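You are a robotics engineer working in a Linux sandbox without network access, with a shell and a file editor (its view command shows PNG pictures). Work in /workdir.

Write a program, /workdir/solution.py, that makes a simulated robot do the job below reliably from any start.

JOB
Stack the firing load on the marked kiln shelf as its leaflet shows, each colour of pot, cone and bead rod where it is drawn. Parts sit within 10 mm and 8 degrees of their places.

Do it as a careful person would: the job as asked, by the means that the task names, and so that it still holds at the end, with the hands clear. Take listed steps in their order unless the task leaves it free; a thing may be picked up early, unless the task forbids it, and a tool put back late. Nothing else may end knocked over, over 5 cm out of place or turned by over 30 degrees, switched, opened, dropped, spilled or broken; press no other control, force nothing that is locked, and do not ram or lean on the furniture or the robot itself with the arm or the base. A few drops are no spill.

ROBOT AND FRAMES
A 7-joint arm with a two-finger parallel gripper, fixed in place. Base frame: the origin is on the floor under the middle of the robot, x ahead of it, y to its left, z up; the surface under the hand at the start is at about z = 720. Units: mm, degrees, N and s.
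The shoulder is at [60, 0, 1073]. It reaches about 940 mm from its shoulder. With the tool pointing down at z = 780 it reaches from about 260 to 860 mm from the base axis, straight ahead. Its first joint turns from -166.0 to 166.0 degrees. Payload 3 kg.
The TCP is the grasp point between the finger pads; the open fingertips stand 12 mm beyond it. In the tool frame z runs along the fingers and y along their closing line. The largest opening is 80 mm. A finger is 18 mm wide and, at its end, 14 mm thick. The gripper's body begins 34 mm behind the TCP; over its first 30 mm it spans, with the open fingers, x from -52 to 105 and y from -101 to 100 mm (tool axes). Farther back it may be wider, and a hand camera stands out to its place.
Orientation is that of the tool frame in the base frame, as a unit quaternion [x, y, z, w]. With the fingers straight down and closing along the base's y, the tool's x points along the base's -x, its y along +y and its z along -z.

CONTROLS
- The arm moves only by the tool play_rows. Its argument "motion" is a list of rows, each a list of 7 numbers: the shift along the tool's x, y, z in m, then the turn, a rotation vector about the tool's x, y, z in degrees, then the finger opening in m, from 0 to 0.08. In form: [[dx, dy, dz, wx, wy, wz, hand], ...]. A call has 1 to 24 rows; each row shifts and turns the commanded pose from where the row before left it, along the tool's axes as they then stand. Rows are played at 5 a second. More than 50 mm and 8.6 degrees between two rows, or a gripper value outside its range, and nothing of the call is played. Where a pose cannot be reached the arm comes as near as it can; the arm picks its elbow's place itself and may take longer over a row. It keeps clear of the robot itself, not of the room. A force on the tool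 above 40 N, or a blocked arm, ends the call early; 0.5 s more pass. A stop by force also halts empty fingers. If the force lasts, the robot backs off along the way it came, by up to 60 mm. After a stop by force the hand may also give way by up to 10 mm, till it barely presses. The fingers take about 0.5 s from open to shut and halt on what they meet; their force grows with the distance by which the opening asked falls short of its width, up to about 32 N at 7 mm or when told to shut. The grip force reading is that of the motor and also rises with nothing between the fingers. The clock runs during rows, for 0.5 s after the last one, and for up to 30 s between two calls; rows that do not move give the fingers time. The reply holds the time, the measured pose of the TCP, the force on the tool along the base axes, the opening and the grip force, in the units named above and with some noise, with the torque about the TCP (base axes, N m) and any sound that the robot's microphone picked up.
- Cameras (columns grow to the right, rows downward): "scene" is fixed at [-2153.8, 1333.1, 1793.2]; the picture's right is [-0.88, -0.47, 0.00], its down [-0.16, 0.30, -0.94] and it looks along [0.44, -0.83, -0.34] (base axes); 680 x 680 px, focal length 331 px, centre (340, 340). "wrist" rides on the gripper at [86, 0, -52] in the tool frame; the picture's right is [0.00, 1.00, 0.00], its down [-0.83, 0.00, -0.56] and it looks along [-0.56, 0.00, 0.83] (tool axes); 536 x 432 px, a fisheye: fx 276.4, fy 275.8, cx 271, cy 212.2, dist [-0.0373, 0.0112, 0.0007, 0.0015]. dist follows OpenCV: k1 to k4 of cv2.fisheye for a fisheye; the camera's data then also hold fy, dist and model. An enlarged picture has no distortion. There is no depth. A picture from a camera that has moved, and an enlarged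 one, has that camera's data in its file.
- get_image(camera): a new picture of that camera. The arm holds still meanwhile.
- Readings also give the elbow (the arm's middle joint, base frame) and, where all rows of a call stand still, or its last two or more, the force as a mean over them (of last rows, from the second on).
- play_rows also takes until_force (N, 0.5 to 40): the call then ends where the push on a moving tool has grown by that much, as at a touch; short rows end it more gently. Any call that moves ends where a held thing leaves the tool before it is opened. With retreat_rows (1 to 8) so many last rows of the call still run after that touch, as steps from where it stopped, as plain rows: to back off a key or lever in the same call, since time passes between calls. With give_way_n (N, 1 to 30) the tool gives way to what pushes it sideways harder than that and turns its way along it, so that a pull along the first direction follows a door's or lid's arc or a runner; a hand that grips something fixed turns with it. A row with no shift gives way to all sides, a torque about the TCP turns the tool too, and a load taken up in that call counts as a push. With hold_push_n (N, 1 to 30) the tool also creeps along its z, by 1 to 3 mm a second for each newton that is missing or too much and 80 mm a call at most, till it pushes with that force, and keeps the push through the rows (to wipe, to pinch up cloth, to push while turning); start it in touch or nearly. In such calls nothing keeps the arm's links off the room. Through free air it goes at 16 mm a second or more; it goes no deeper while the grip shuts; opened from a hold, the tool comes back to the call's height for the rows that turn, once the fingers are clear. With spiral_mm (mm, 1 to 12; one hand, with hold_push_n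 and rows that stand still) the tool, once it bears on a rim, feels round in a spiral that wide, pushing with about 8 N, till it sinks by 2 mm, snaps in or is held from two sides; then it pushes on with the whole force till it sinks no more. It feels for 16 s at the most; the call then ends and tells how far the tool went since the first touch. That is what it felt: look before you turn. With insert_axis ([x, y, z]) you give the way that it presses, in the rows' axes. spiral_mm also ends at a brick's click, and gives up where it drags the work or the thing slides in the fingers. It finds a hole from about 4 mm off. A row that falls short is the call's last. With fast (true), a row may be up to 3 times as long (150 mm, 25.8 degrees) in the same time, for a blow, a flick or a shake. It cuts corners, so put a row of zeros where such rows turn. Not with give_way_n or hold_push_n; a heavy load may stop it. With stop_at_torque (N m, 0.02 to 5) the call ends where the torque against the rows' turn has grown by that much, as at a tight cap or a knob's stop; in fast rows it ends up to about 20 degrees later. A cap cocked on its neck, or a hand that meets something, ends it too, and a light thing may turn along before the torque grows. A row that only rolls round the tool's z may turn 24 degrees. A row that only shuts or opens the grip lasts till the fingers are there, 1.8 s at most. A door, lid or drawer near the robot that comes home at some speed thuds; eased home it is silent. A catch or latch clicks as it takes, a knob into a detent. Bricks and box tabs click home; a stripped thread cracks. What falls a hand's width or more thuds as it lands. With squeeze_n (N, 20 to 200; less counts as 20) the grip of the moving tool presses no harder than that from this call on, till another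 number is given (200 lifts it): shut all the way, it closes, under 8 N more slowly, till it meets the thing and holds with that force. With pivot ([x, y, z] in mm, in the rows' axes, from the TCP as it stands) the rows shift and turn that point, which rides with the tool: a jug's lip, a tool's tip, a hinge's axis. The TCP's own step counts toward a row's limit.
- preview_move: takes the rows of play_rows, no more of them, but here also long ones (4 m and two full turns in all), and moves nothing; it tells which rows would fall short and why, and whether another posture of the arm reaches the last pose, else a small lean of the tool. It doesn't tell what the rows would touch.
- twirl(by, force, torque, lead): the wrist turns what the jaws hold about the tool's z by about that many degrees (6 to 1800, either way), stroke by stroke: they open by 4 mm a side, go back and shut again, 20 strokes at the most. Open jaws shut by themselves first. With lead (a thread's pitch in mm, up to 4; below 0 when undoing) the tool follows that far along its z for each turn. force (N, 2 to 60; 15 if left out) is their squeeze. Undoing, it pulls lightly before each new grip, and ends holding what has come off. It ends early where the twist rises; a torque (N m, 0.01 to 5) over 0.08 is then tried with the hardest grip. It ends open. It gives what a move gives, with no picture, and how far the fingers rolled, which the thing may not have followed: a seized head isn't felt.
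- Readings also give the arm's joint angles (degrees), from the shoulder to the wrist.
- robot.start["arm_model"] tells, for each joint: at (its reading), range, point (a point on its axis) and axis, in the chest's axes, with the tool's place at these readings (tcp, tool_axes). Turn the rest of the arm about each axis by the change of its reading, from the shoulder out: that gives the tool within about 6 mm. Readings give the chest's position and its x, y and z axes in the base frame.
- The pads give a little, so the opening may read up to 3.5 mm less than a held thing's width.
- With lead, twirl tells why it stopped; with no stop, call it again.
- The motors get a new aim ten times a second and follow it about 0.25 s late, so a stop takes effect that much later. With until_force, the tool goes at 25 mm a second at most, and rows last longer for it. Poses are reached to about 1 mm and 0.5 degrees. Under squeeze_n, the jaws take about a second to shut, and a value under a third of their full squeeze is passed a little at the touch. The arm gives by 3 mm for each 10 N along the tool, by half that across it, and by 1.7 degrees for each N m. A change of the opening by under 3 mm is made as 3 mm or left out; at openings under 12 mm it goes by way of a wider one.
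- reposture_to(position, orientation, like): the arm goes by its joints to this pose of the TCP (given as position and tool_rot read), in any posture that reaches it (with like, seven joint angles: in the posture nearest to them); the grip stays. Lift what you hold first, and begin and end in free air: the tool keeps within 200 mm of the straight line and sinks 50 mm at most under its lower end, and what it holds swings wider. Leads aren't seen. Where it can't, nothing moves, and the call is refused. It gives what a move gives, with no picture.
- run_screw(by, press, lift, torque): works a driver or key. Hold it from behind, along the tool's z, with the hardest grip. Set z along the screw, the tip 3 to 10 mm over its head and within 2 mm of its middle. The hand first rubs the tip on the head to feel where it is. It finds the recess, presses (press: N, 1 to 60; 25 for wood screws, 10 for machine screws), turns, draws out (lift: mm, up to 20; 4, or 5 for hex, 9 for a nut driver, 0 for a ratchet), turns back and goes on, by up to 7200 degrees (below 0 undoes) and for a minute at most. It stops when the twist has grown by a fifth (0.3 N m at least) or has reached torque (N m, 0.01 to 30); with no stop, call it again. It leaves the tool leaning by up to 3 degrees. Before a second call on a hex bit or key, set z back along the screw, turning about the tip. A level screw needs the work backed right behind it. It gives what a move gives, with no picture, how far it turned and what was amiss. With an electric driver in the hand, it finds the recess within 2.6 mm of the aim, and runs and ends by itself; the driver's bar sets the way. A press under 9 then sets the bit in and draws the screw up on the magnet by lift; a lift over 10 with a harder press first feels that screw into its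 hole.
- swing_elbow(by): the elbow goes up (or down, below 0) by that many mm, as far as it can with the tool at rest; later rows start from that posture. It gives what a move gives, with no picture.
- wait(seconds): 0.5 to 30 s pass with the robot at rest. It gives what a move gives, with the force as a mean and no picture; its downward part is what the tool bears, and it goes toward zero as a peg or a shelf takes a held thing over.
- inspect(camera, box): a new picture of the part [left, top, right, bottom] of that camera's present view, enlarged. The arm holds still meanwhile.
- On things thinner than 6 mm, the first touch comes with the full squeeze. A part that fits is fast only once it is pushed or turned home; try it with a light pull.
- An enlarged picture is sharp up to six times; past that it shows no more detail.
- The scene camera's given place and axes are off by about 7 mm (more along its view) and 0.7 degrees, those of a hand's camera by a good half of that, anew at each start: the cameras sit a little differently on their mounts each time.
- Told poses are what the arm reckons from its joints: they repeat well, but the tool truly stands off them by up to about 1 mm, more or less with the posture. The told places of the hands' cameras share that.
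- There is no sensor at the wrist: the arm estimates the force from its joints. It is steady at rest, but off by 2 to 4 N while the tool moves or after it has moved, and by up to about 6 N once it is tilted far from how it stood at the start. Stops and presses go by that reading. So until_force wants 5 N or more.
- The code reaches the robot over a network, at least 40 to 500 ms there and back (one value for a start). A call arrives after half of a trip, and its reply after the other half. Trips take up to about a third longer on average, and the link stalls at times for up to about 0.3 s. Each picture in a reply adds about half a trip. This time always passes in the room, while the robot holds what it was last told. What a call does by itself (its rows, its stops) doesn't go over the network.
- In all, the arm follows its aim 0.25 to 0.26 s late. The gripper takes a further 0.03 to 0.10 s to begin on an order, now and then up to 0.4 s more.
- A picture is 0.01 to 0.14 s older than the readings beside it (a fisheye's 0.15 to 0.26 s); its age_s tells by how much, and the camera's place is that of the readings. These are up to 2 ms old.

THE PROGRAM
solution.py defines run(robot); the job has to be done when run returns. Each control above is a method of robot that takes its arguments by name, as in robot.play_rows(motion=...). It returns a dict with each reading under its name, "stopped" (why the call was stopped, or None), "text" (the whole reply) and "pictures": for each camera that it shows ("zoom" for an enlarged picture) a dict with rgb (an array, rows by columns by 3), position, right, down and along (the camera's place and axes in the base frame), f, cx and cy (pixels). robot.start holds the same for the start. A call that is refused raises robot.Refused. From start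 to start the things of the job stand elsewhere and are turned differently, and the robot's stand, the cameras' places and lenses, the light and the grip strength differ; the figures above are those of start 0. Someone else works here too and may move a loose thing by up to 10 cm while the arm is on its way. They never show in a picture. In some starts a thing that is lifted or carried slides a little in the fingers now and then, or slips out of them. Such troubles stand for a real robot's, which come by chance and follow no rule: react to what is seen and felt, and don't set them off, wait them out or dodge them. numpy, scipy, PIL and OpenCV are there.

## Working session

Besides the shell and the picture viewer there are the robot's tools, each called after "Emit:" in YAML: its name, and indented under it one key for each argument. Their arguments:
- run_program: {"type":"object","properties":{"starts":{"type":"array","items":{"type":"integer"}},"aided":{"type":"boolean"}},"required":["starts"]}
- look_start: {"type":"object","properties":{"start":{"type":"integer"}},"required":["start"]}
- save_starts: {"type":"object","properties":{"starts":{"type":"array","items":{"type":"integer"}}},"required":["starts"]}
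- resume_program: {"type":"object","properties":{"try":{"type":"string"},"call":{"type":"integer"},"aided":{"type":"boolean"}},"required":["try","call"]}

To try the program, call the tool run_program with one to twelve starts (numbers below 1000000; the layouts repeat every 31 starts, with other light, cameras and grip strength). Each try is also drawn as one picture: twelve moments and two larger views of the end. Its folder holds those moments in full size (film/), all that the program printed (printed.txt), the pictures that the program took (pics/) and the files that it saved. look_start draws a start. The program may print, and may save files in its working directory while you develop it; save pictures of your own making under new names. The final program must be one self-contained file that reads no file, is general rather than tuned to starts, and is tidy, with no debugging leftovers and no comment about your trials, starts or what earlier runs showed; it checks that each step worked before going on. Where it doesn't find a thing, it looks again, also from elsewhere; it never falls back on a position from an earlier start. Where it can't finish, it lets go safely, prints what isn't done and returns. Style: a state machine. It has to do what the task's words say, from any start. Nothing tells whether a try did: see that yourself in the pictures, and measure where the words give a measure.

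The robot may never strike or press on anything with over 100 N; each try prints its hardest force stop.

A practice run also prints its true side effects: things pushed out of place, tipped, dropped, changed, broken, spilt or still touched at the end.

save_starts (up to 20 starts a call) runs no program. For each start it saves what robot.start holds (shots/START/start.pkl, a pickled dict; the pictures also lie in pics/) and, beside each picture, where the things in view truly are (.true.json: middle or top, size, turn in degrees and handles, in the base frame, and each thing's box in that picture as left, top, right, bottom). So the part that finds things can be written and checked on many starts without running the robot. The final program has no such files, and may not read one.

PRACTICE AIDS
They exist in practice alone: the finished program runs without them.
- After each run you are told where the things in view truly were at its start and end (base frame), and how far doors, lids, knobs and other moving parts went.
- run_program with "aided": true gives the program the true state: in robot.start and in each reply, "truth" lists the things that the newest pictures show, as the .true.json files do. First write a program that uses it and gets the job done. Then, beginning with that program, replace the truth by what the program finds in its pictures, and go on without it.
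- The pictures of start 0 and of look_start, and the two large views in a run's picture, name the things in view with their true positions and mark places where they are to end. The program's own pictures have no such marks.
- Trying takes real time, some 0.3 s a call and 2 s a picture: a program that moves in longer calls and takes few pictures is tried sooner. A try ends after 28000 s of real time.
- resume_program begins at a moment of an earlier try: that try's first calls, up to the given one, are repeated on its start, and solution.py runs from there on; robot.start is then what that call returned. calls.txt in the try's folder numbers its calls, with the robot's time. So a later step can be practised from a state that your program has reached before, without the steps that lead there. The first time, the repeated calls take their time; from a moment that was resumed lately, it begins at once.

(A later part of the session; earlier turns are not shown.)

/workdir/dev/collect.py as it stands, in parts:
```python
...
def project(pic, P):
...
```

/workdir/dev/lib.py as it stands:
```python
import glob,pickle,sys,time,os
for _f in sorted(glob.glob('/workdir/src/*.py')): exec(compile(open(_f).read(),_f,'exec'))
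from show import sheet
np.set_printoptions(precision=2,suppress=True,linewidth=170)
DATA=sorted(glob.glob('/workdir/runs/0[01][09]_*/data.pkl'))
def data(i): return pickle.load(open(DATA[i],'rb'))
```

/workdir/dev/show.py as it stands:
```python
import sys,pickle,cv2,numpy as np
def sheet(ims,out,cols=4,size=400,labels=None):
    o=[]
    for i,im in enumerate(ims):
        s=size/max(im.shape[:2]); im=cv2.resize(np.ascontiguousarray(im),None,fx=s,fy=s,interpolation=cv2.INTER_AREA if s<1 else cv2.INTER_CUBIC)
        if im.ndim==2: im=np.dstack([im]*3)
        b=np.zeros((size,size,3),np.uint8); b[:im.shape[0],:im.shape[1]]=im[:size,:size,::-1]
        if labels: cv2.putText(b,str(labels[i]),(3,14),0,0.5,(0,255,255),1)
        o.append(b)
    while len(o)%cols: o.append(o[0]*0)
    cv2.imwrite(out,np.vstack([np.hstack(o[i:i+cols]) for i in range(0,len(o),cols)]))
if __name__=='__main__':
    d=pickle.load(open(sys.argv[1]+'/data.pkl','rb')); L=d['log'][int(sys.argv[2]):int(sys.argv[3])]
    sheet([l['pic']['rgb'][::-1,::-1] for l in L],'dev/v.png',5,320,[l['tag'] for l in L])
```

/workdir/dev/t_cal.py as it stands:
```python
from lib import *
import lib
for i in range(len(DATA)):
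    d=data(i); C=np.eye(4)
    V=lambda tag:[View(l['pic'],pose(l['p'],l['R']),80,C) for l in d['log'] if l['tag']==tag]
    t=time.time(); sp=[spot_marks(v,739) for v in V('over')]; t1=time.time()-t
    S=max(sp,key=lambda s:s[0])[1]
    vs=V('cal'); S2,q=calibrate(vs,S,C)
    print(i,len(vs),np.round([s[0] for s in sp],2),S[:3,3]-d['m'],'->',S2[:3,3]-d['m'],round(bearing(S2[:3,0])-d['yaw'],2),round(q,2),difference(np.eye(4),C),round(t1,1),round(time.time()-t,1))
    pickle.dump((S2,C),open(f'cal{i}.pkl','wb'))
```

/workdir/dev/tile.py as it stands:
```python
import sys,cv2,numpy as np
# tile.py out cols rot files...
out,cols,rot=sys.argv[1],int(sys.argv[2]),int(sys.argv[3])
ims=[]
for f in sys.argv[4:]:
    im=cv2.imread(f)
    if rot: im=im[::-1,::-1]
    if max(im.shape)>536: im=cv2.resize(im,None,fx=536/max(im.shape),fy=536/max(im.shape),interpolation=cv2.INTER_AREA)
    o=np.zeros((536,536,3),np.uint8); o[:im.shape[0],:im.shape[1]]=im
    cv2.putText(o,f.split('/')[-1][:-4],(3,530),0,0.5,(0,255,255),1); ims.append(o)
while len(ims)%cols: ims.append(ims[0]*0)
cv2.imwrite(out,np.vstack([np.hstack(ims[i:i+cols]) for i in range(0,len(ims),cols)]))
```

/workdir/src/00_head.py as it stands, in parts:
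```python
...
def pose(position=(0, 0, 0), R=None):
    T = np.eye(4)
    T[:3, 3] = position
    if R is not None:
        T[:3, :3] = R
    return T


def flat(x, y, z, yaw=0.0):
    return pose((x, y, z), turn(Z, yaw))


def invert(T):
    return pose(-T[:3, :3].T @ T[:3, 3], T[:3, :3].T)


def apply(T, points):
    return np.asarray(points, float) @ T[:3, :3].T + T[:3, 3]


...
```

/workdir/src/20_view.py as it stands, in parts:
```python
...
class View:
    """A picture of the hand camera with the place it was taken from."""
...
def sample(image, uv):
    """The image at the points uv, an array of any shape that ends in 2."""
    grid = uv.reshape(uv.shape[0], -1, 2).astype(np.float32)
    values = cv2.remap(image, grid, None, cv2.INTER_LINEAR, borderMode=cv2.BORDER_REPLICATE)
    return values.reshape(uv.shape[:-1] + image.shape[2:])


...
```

```bash
cd /workdir; sed -i 's/cell, half = 2.5, 42/cell, half = 2.5, 50/' src/30_shelf.py; cd dev; python3 t_cal.py
```

```text
0 6 [0.56 0.41] [0. 5. 0.] -> [ 0.7   0.25 -0.91] -0.07 0.99 [-1.21  1.6  -6.79 -0.18 -0.31 -0.12] 1.2 1.5
1 6 [0.38 0.63] [ 4.79 -0.08  0.  ] -> [ 0.77 -0.69 -0.18] 0.17 0.99 [ 0.42 -1.1   2.88  0.35  0.15 -0.27] 1.3 1.6
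2 6 [0.35 0.58] [5.79 2.42 0.  ] -> [ 0.39  1.07 -0.18] 0.12 0.99 [-0.18 -4.94 -3.42  0.02  0.16  0.33] 1.1 1.4
3 6 [0.38 0.59] [0.79 3.42 0.  ] -> [-0.63 -0.04 -0.48] -0.14 0.99 [-2.36 -2.75 -4.59  0.06  0.06 -0.19] 1.2 1.4
4 6 [0.47 0.64] [-2.71 -1.58  0.  ] -> [-0.98 -0.51 -0.64] 0.09 0.99 [-3.61  1.82  3.18  0.23  0.42 -0.03] 1.3 1.6
5 6 [0.53 0.44] [ 5.  -2.5  0. ] -> [ 0.4  -0.61 -0.39] -0.17 0.98 [ 0.41 -5.91 -6.65 -0.   -0.19 -0.01] 1.2 1.5
6 6 [0.41 0.59] [-2.71  3.42  0.  ] -> [-1.47  0.42 -0.38] 0.04 0.99 [ 1.38 -2.59 -0.24 -0.2  -0.51 -0.04] 1.2 1.5
7 6 [0.28 0.58] [2.29 2.42 0.  ] -> [ 0.88 -0.25 -0.8 ] -0.06 0.99 [-2.73 -1.61 -1.74  0.05  0.01  0.07] 1.2 1.4
8 6 [0.39 0.57] [-2.71  3.42  0.  ] -> [-1.    0.13 -0.49] 0.01 0.99 [-4.12  0.52 -6.68 -0.11  0.17 -0.13] 1.2 1.5
9 6 [0.47 0.58] [2.29 0.92 0.  ] -> [ 0.21 -1.09 -0.24] -0.15 0.99 [-2.42 -0.67  3.66  0.43 -0.06 -0.23] 1.2 1.4
```

```bash
cd /workdir; cd dev; cat > v1.py <<'E'
from lib import *
d=data(0)
for t in d['truth']: print({k:v for k,v in t.items() if k not in('box',)})
L=[l for l in d['log'] if l['tag'] not in('over','cal','leafwide','leaf','survey')]
sheet([l['pic']['rgb'][::-1,::-1] for l in L[:36]],'v.png',8,250,[l['tag'] for l in L])
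E
python3 v1.py
```

```text
{'name': 'kiln stilt', 'centre': [378.0, -269.0, 737.0], 'size': [40.0, 40.0, 15.0], 'yaw': -107.0, 'tilt': 0, 'foot_top_z': [730.0, 745.0]}
{'name': 'little pink pot', 'centre': [753.0, -469.0, 739.0], 'size': [47.0, 47.0, 38.0], 'yaw': 3.0, 'tilt': 0, 'foot_top_z': [720.0, 758.0]}
{'name': 'kiln stilt', 'centre': [533.0, -399.0, 737.0], 'size': [40.0, 40.0, 15.0], 'yaw': 14.0, 'tilt': 0, 'foot_top_z': [730.0, 745.0]}
{'name': 'little blue pot', 'centre': [629.0, -425.0, 749.0], 'size': [47.0, 47.0, 38.0], 'yaw': 49.0, 'tilt': 0, 'foot_top_z': [730.0, 768.0]}
{'name': 'kiln stilt', 'centre': [615.0, -546.0, 735.0], 'size': [40.0, 40.0, 15.0], 'yaw': -78.0, 'tilt': 28, 'foot_top_z': [718.0, 753.0]}
{'name': 'little green pot', 'centre': [672.0, -289.0, 749.0], 'size': [47.0, 47.0, 38.0], 'yaw': -16.0, 'tilt': 0, 'foot_top_z': [730.0, 768.0]}
{'name': 'tall kiln post', 'centre': [473.0, 314.0, 755.0], 'size': [25.0, 25.0, 70.0], 'yaw': -19.0, 'tilt': 0, 'foot_top_z': [720.0, 790.0]}
{'name': 'tall kiln post', 'centre': [564.0, 317.0, 732.0], 'size': [25.0, 25.0, 70.0], 'yaw': -13.0, 'tilt': 90, 'foot_top_z': [720.0, 745.0]}
{'name': 'tall kiln post', 'centre': [401.0, -45.0, 765.0], 'size': [25.0, 25.0, 70.0], 'yaw': 116.0, 'tilt': 0, 'foot_top_z': [730.0, 800.0]}
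{'name': 'plain kiln shelf', 'centre': [600.0, 115.0, 774.0], 'size': [180.0, 180.0, 9.0], 'yaw': -90.0, 'tilt': 0, 'foot_top_z': [770.0, 779.0]}
{'name': 'cone holder', 'centre': [420.0, -160.0, 738.0], 'size': [100.0, 34.0, 16.0], 'yaw': -90.0, 'tilt': 0, 'foot_top_z': [730.0, 746.0]}
{'name': 'red witness cone', 'centre': [463.0, 35.0, 759.0], 'size': [16.0, 14.0, 58.0], 'yaw': -90.0, 'tilt': 0, 'foot_top_z': [730.0, 788.0]}
{'name': 'yellow witness cone', 'centre': [428.0, -5.0, 759.0], 'size': [16.0, 14.0, 58.0], 'yaw': -90.0, 'tilt': 0, 'foot_top_z': [730.0, 788.0]}
{'name': 'grey witness cone', 'centre': [403.0, 35.0, 759.0], 'size': [16.0, 14.0, 58.0], 'yaw': -90.0, 'tilt': 0, 'foot_top_z': [730.0, 788.0]}
{'name': 'bead rack', 'centre': [494.0, -307.0, 751.0], 'size': [104.0, 56.0, 42.0], 'yaw': -16.0, 'tilt': 0, 'foot_top_z': [730.0, 772.0]}
{'name': 'orange bead rod', 'centre': [475.0, -455.0, 750.0], 'size': [132.0, 14.0, 15.0], 'yaw': -90.0, 'tilt': 0, 'foot_top_z': [743.0, 758.0]}
{'name': 'purple bead rod', 'centre': [425.0, -455.0, 750.0], 'size': [132.0, 14.0, 15.0], 'yaw': -90.0, 'tilt': 0, 'foot_top_z': [743.0, 758.0]}
```

View /workdir/dev/v.png

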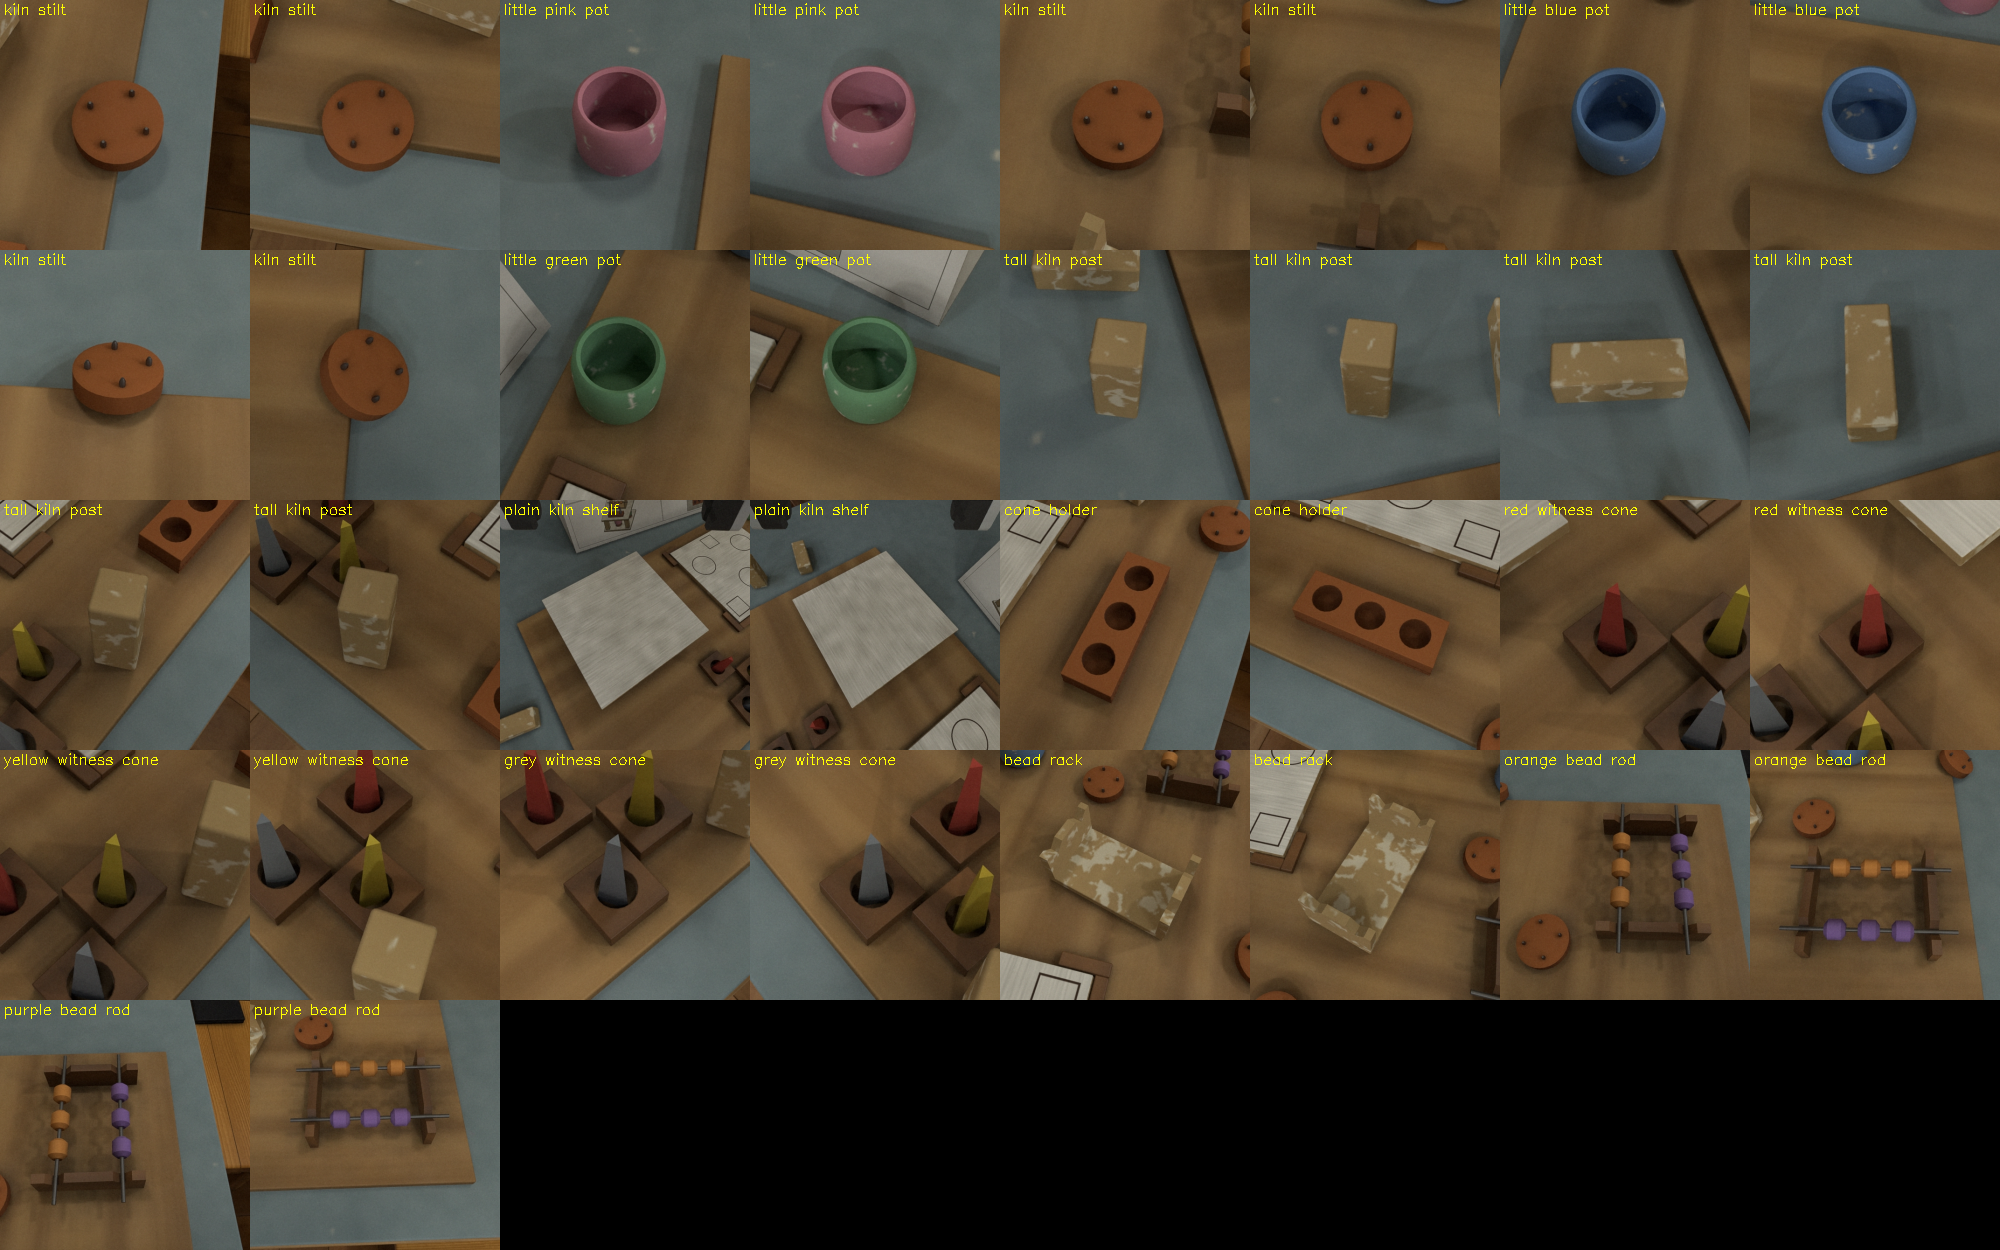

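```bash
cd /workdir/dev; cat >> lib.py <<'E'
def load(i):
    d=data(i); S,C=pickle.load(open(f'/workdir/dev/cal{i}.pkl','rb'))
    for l in d['log']: l['view']=View(l['pic'],pose(l['p'],l['R']),l['opening'],C)
    for t in d['truth']:
        t['views']=[l['view'] for l in d['log'] if l['tag']==t['name'] and np.linalg.norm(l['target']-t['centre'])<1]
        t['T']=flat(*t['centre'][:2],t['foot_top_z'][0],t['yaw'])
    d['S'],d['C']=S,C
    return d
def rect(view,T,o,a,b,half,n=500,grid=5,gain=1.5):
    g=np.linspace(-half,half,n); A,B=np.meshgrid(g,-g)
    P=apply(T,np.array(o,float)+A[...,None]*np.array(a)+B[...,None]*np.array(b))
    im=np.clip(sample(view.rgb,view.project(P)).astype(float)*gain,0,255)
    for k in np.arange(-(half//grid)*grid,half+.1,grid):
        j=int(round((k+half)/(2*half)*(n-1))); w=.6 if k==0 else (.3 if k%(2*grid)==0 else .12)
        im[j]=im[j]*(1-w)+255*w; im[:,j]=im[:,j]*(1-w)+255*w
    return im.astype(np.uint8)
E
cat > v1.py <<'E'
from lib import *
ims=[];lab=[]
for i in (0,2):
    d=load(i)
    t=[t for t in d['truth'] if 'stilt' in t['name'] and t['tilt']==0][0]
    for v,z in zip(t['views'],(10,15)): ims.append(rect(v,t['T'],(0,0,z),X,Y,25)); lab.append(f'stilt {z}')
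d=load(0)
f=lambda n:[t for t in d['truth'] if n in t['name']][0]
t=f('holder')
for v in t['views']: ims.append(rect(v,t['T'],(0,0,16),X,Y,55)); lab.append('holder')
t=f('pink')
for v in t['views'][:1]: ims.append(rect(v,t['T'],(0,0,38),X,Y,30)); lab.append('pot')
t=f('purple')
for v in t['views'][1:]: ims.append(rect(v,t['T'],(0,0,7),X,Y,70)); lab.append('rod')
t=f('red')
for v,z in zip(t['views'],(10,10)): ims.append(rect(v,t['T'],(0,0,z),X,Y,25)); lab.append(f'cone {z}')
for v,z in zip(t['views'],(58,58)): ims.append(rect(v,t['T'],(0,0,z),X,Y,25)); lab.append(f'cone {z}')
sheet(ims,'v.png',4,500,lab)
E
python3 v1.py
```

```text
(no output)
```

View /workdir/dev/v.png

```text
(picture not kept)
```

```bash
cd /workdir/dev
cat > v1.py <<'E'
from lib import *
ims=[];lab=[]
for i in (0,2):
    d=load(i)
    f=lambda n:[t for t in d['truth'] if n in t['name']][0]
    t=f('rack'); print(t['tilt'])
    for v in t['views']:
        e=apply(invert(t['T']),v.eye); print(e)
        ims.append(rect(v,t['T'],(0,0,42),X,Y,60,gain=1.6)); lab.append('rack 42')
        ims.append(rect(v,t['T'],(0,0,8),X,Y,60,gain=1.6)); lab.append('rack 8')
        s=np.sign(e[0])
        ims.append(rect(v,t['T'],(-s*44,0,20),Y,Z,35,gain=1.6)); lab.append('rack wall in 44')
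sheet(ims,'v.png',4,500,lab)
E
python3 v1.py; python3 tile.py v2.png 3 0 ../runs/004_start0/pics/00[3-9]_zoom.png ../runs/004_start0/pics/01[01]_zoom.png; ls ../runs/004_start0/pics | head -70 | tr '\n' ' '
```

```text
0
[-52.92  94.37 254.05]
[-93.07 -52.86 253.54]
0
[ -34.64 -106.74  247.89]
[106.52 -34.18 247.33]
000_scene.json 000_scene.png 000_wrist.json 000_wrist.png 002_wrist.json 002_wrist.png 003_zoom.json 003_zoom.png 004_zoom.json 004_zoom.png 005_zoom.json 005_zoom.png 006_zoom.json 006_zoom.png 007_zoom.json 007_zoom.png 008_zoom.json 008_zoom.png 009_zoom.json 009_zoom.png 010_zoom.json 010_zoom.png 011_zoom.json 011_zoom.png 016_wrist.json 016_wrist.png 018_zoom.json 018_zoom.png 023_wrist.json 023_wrist.png 024_zoom.json 024_zoom.png 029_wrist.json 029_wrist.png 030_zoom.json 030_zoom.png 035_wrist.json 035_wrist.png 036_zoom.json 036_zoom.png 041_wrist.json 041_wrist.png 042_zoom.json 042_zoom.png 
```

View /workdir/dev/v.png

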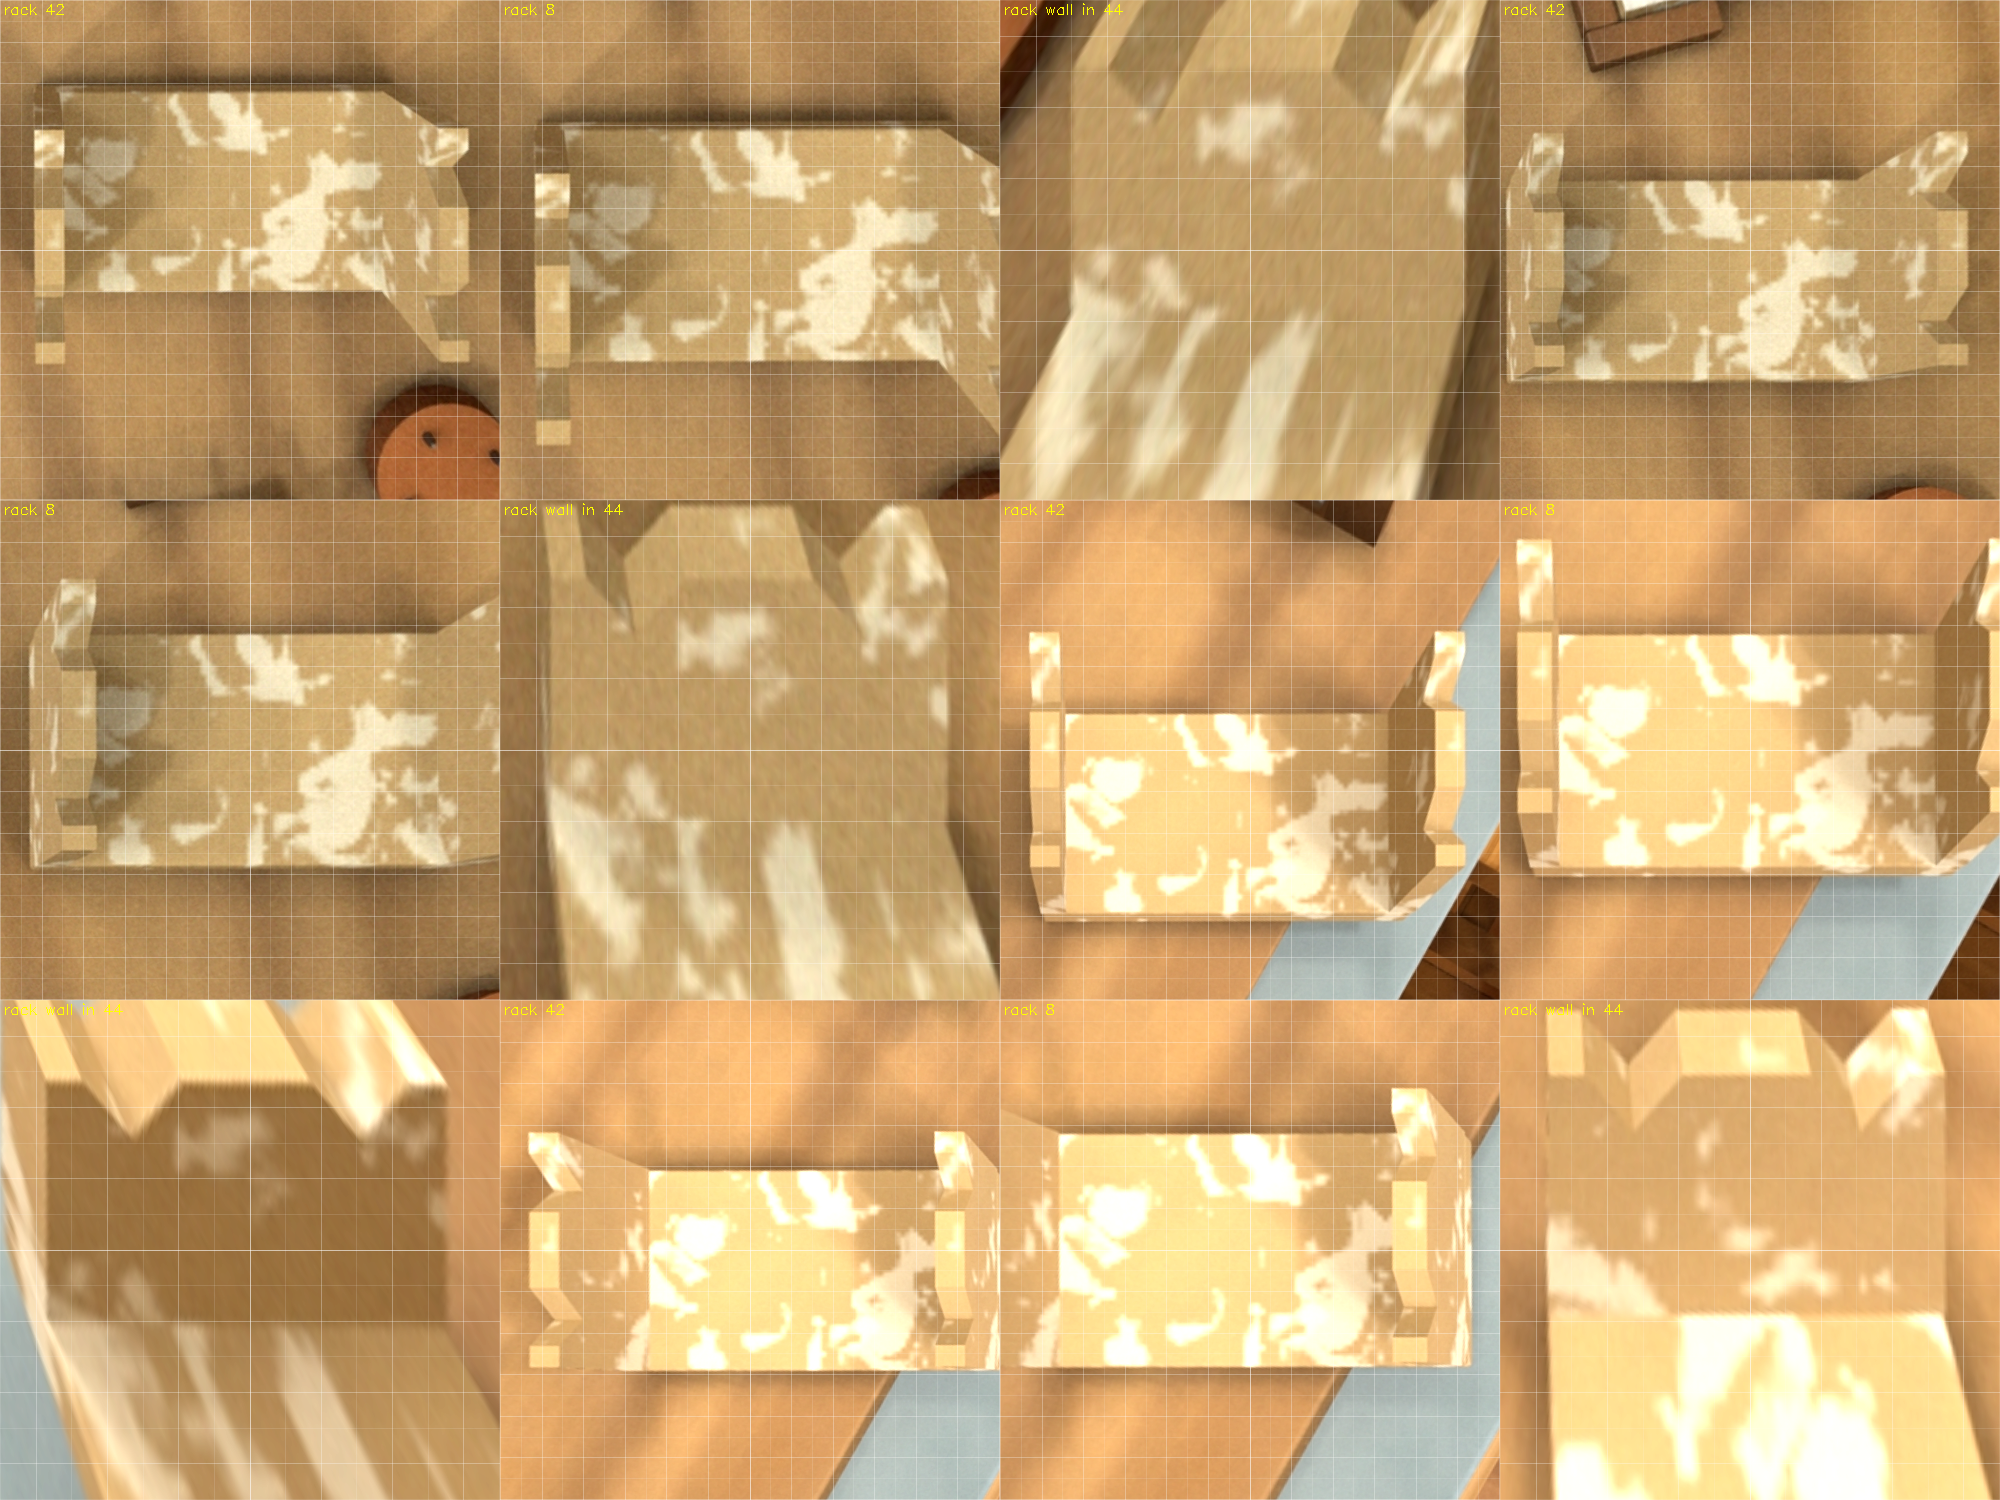

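View /workdir/dev/v2.png

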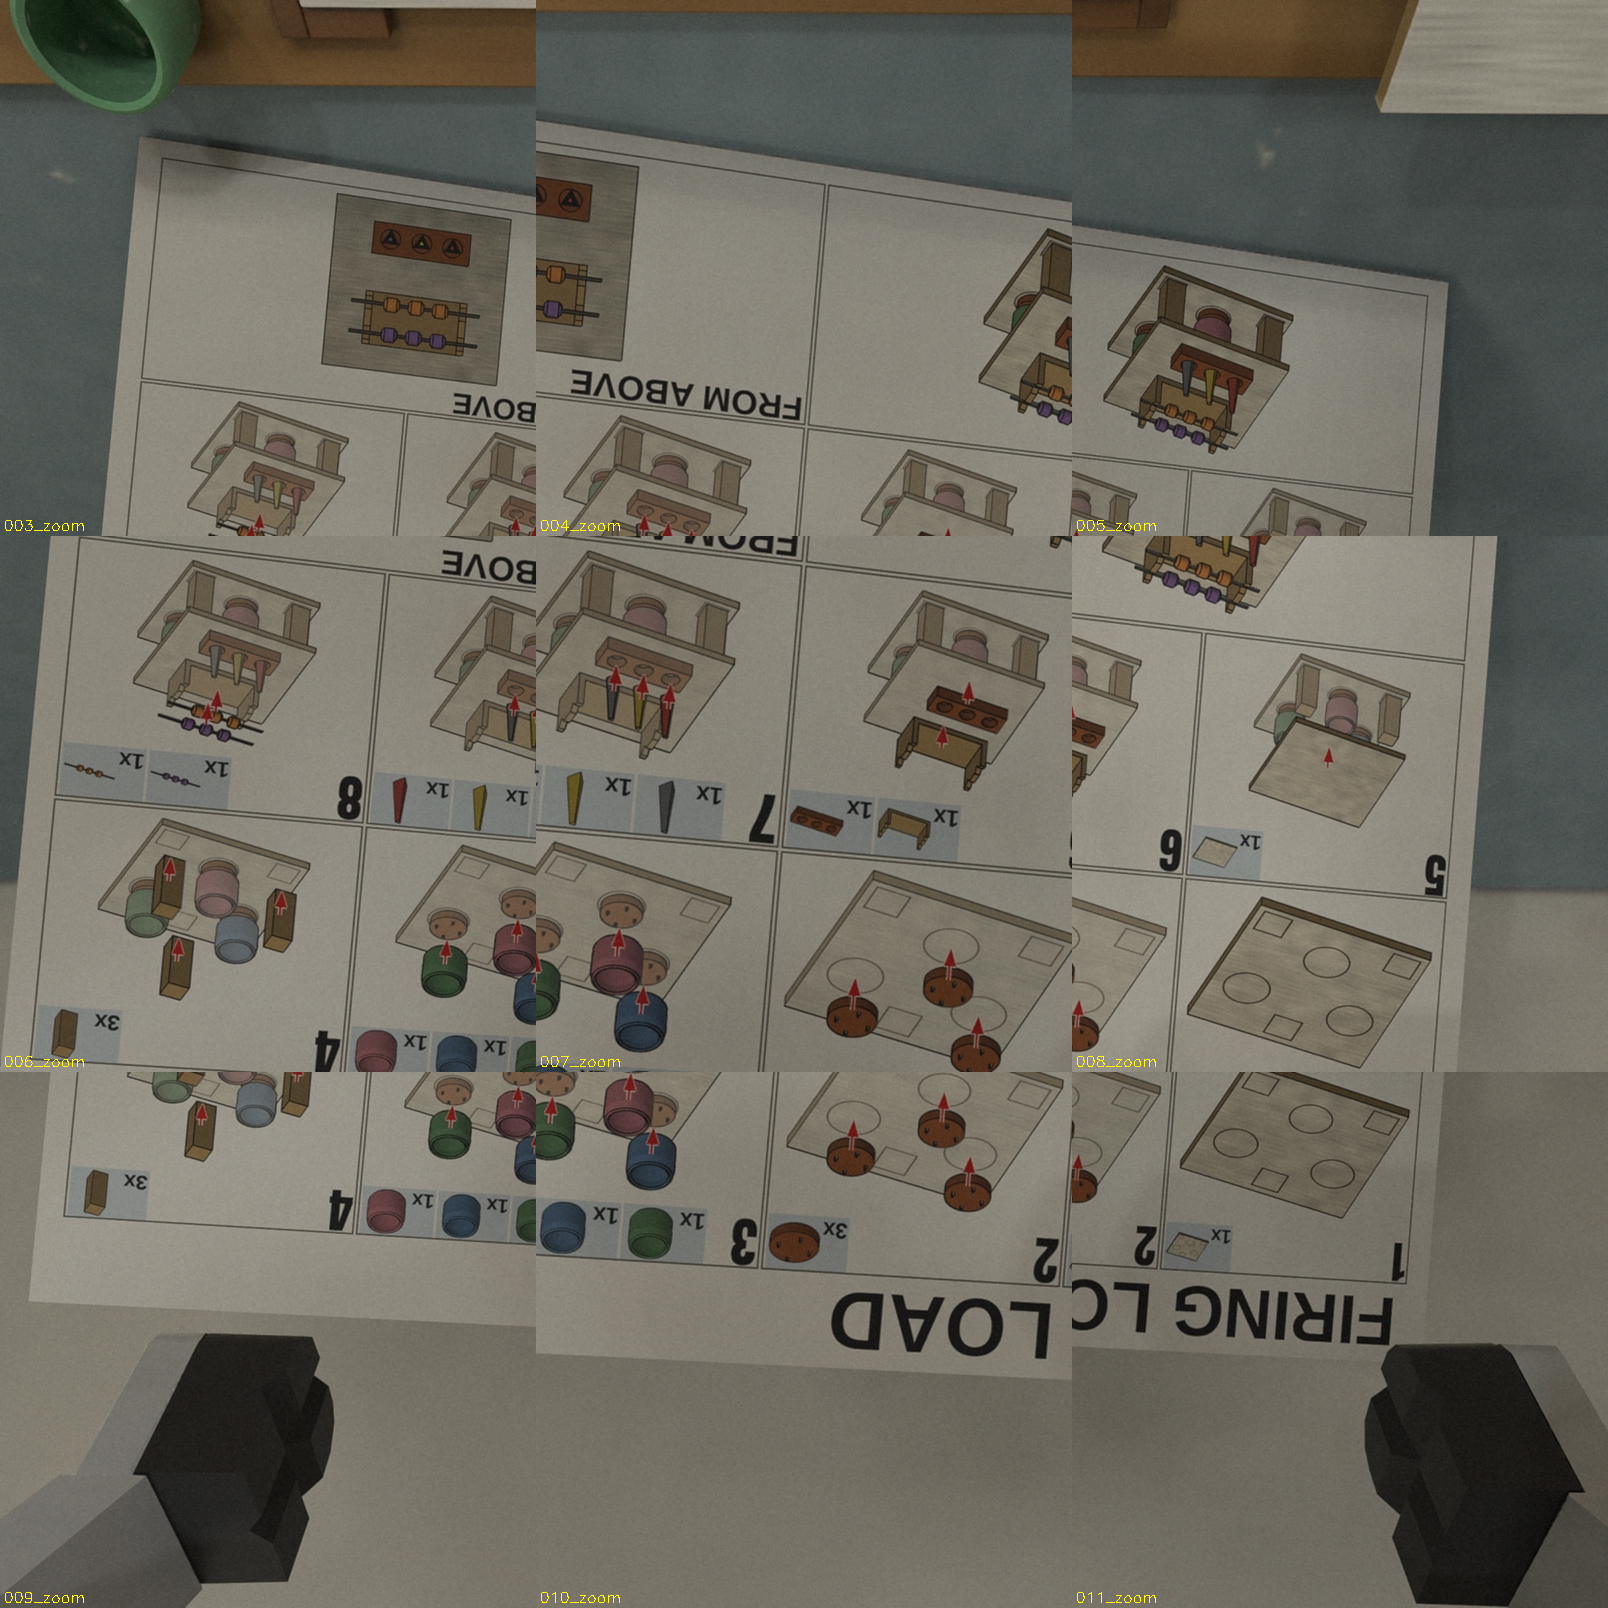

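```bash
cd /workdir/dev
cat > v1.py <<'E'
from lib import *
ims=[];lab=[]
for i in range(10):
    d=load(i)
    l=[l for l in d['log'] if l['tag']=='leaf'][0]
    ims.append(l['pic']['rgb'][::-1,::-1]); lab.append(DATA[i][14:30])
l=[l for l in d['log'] if l['tag']=='leafwide']
ims+=[x['pic']['rgb'][::-1,::-1] for x in l]; lab+=['','']
sheet(ims,'v.png',4,500,lab)
print([t['name'] for t in d['truth']])
E
python3 v1.py
```

```text
['kiln stilt', 'little pink pot', 'kiln stilt', 'little blue pot', 'kiln stilt', 'little green pot', 'tall kiln post', 'tall kiln post', 'tall kiln post', 'plain kiln shelf', 'cone holder', 'red witness cone', 'yellow witness cone', 'grey witness cone', 'bead rack', 'orange bead rod', 'marked kiln shelf', 'kiln board', 'firing load leaflet', 'purple bead rod', 'tile parts board']
```

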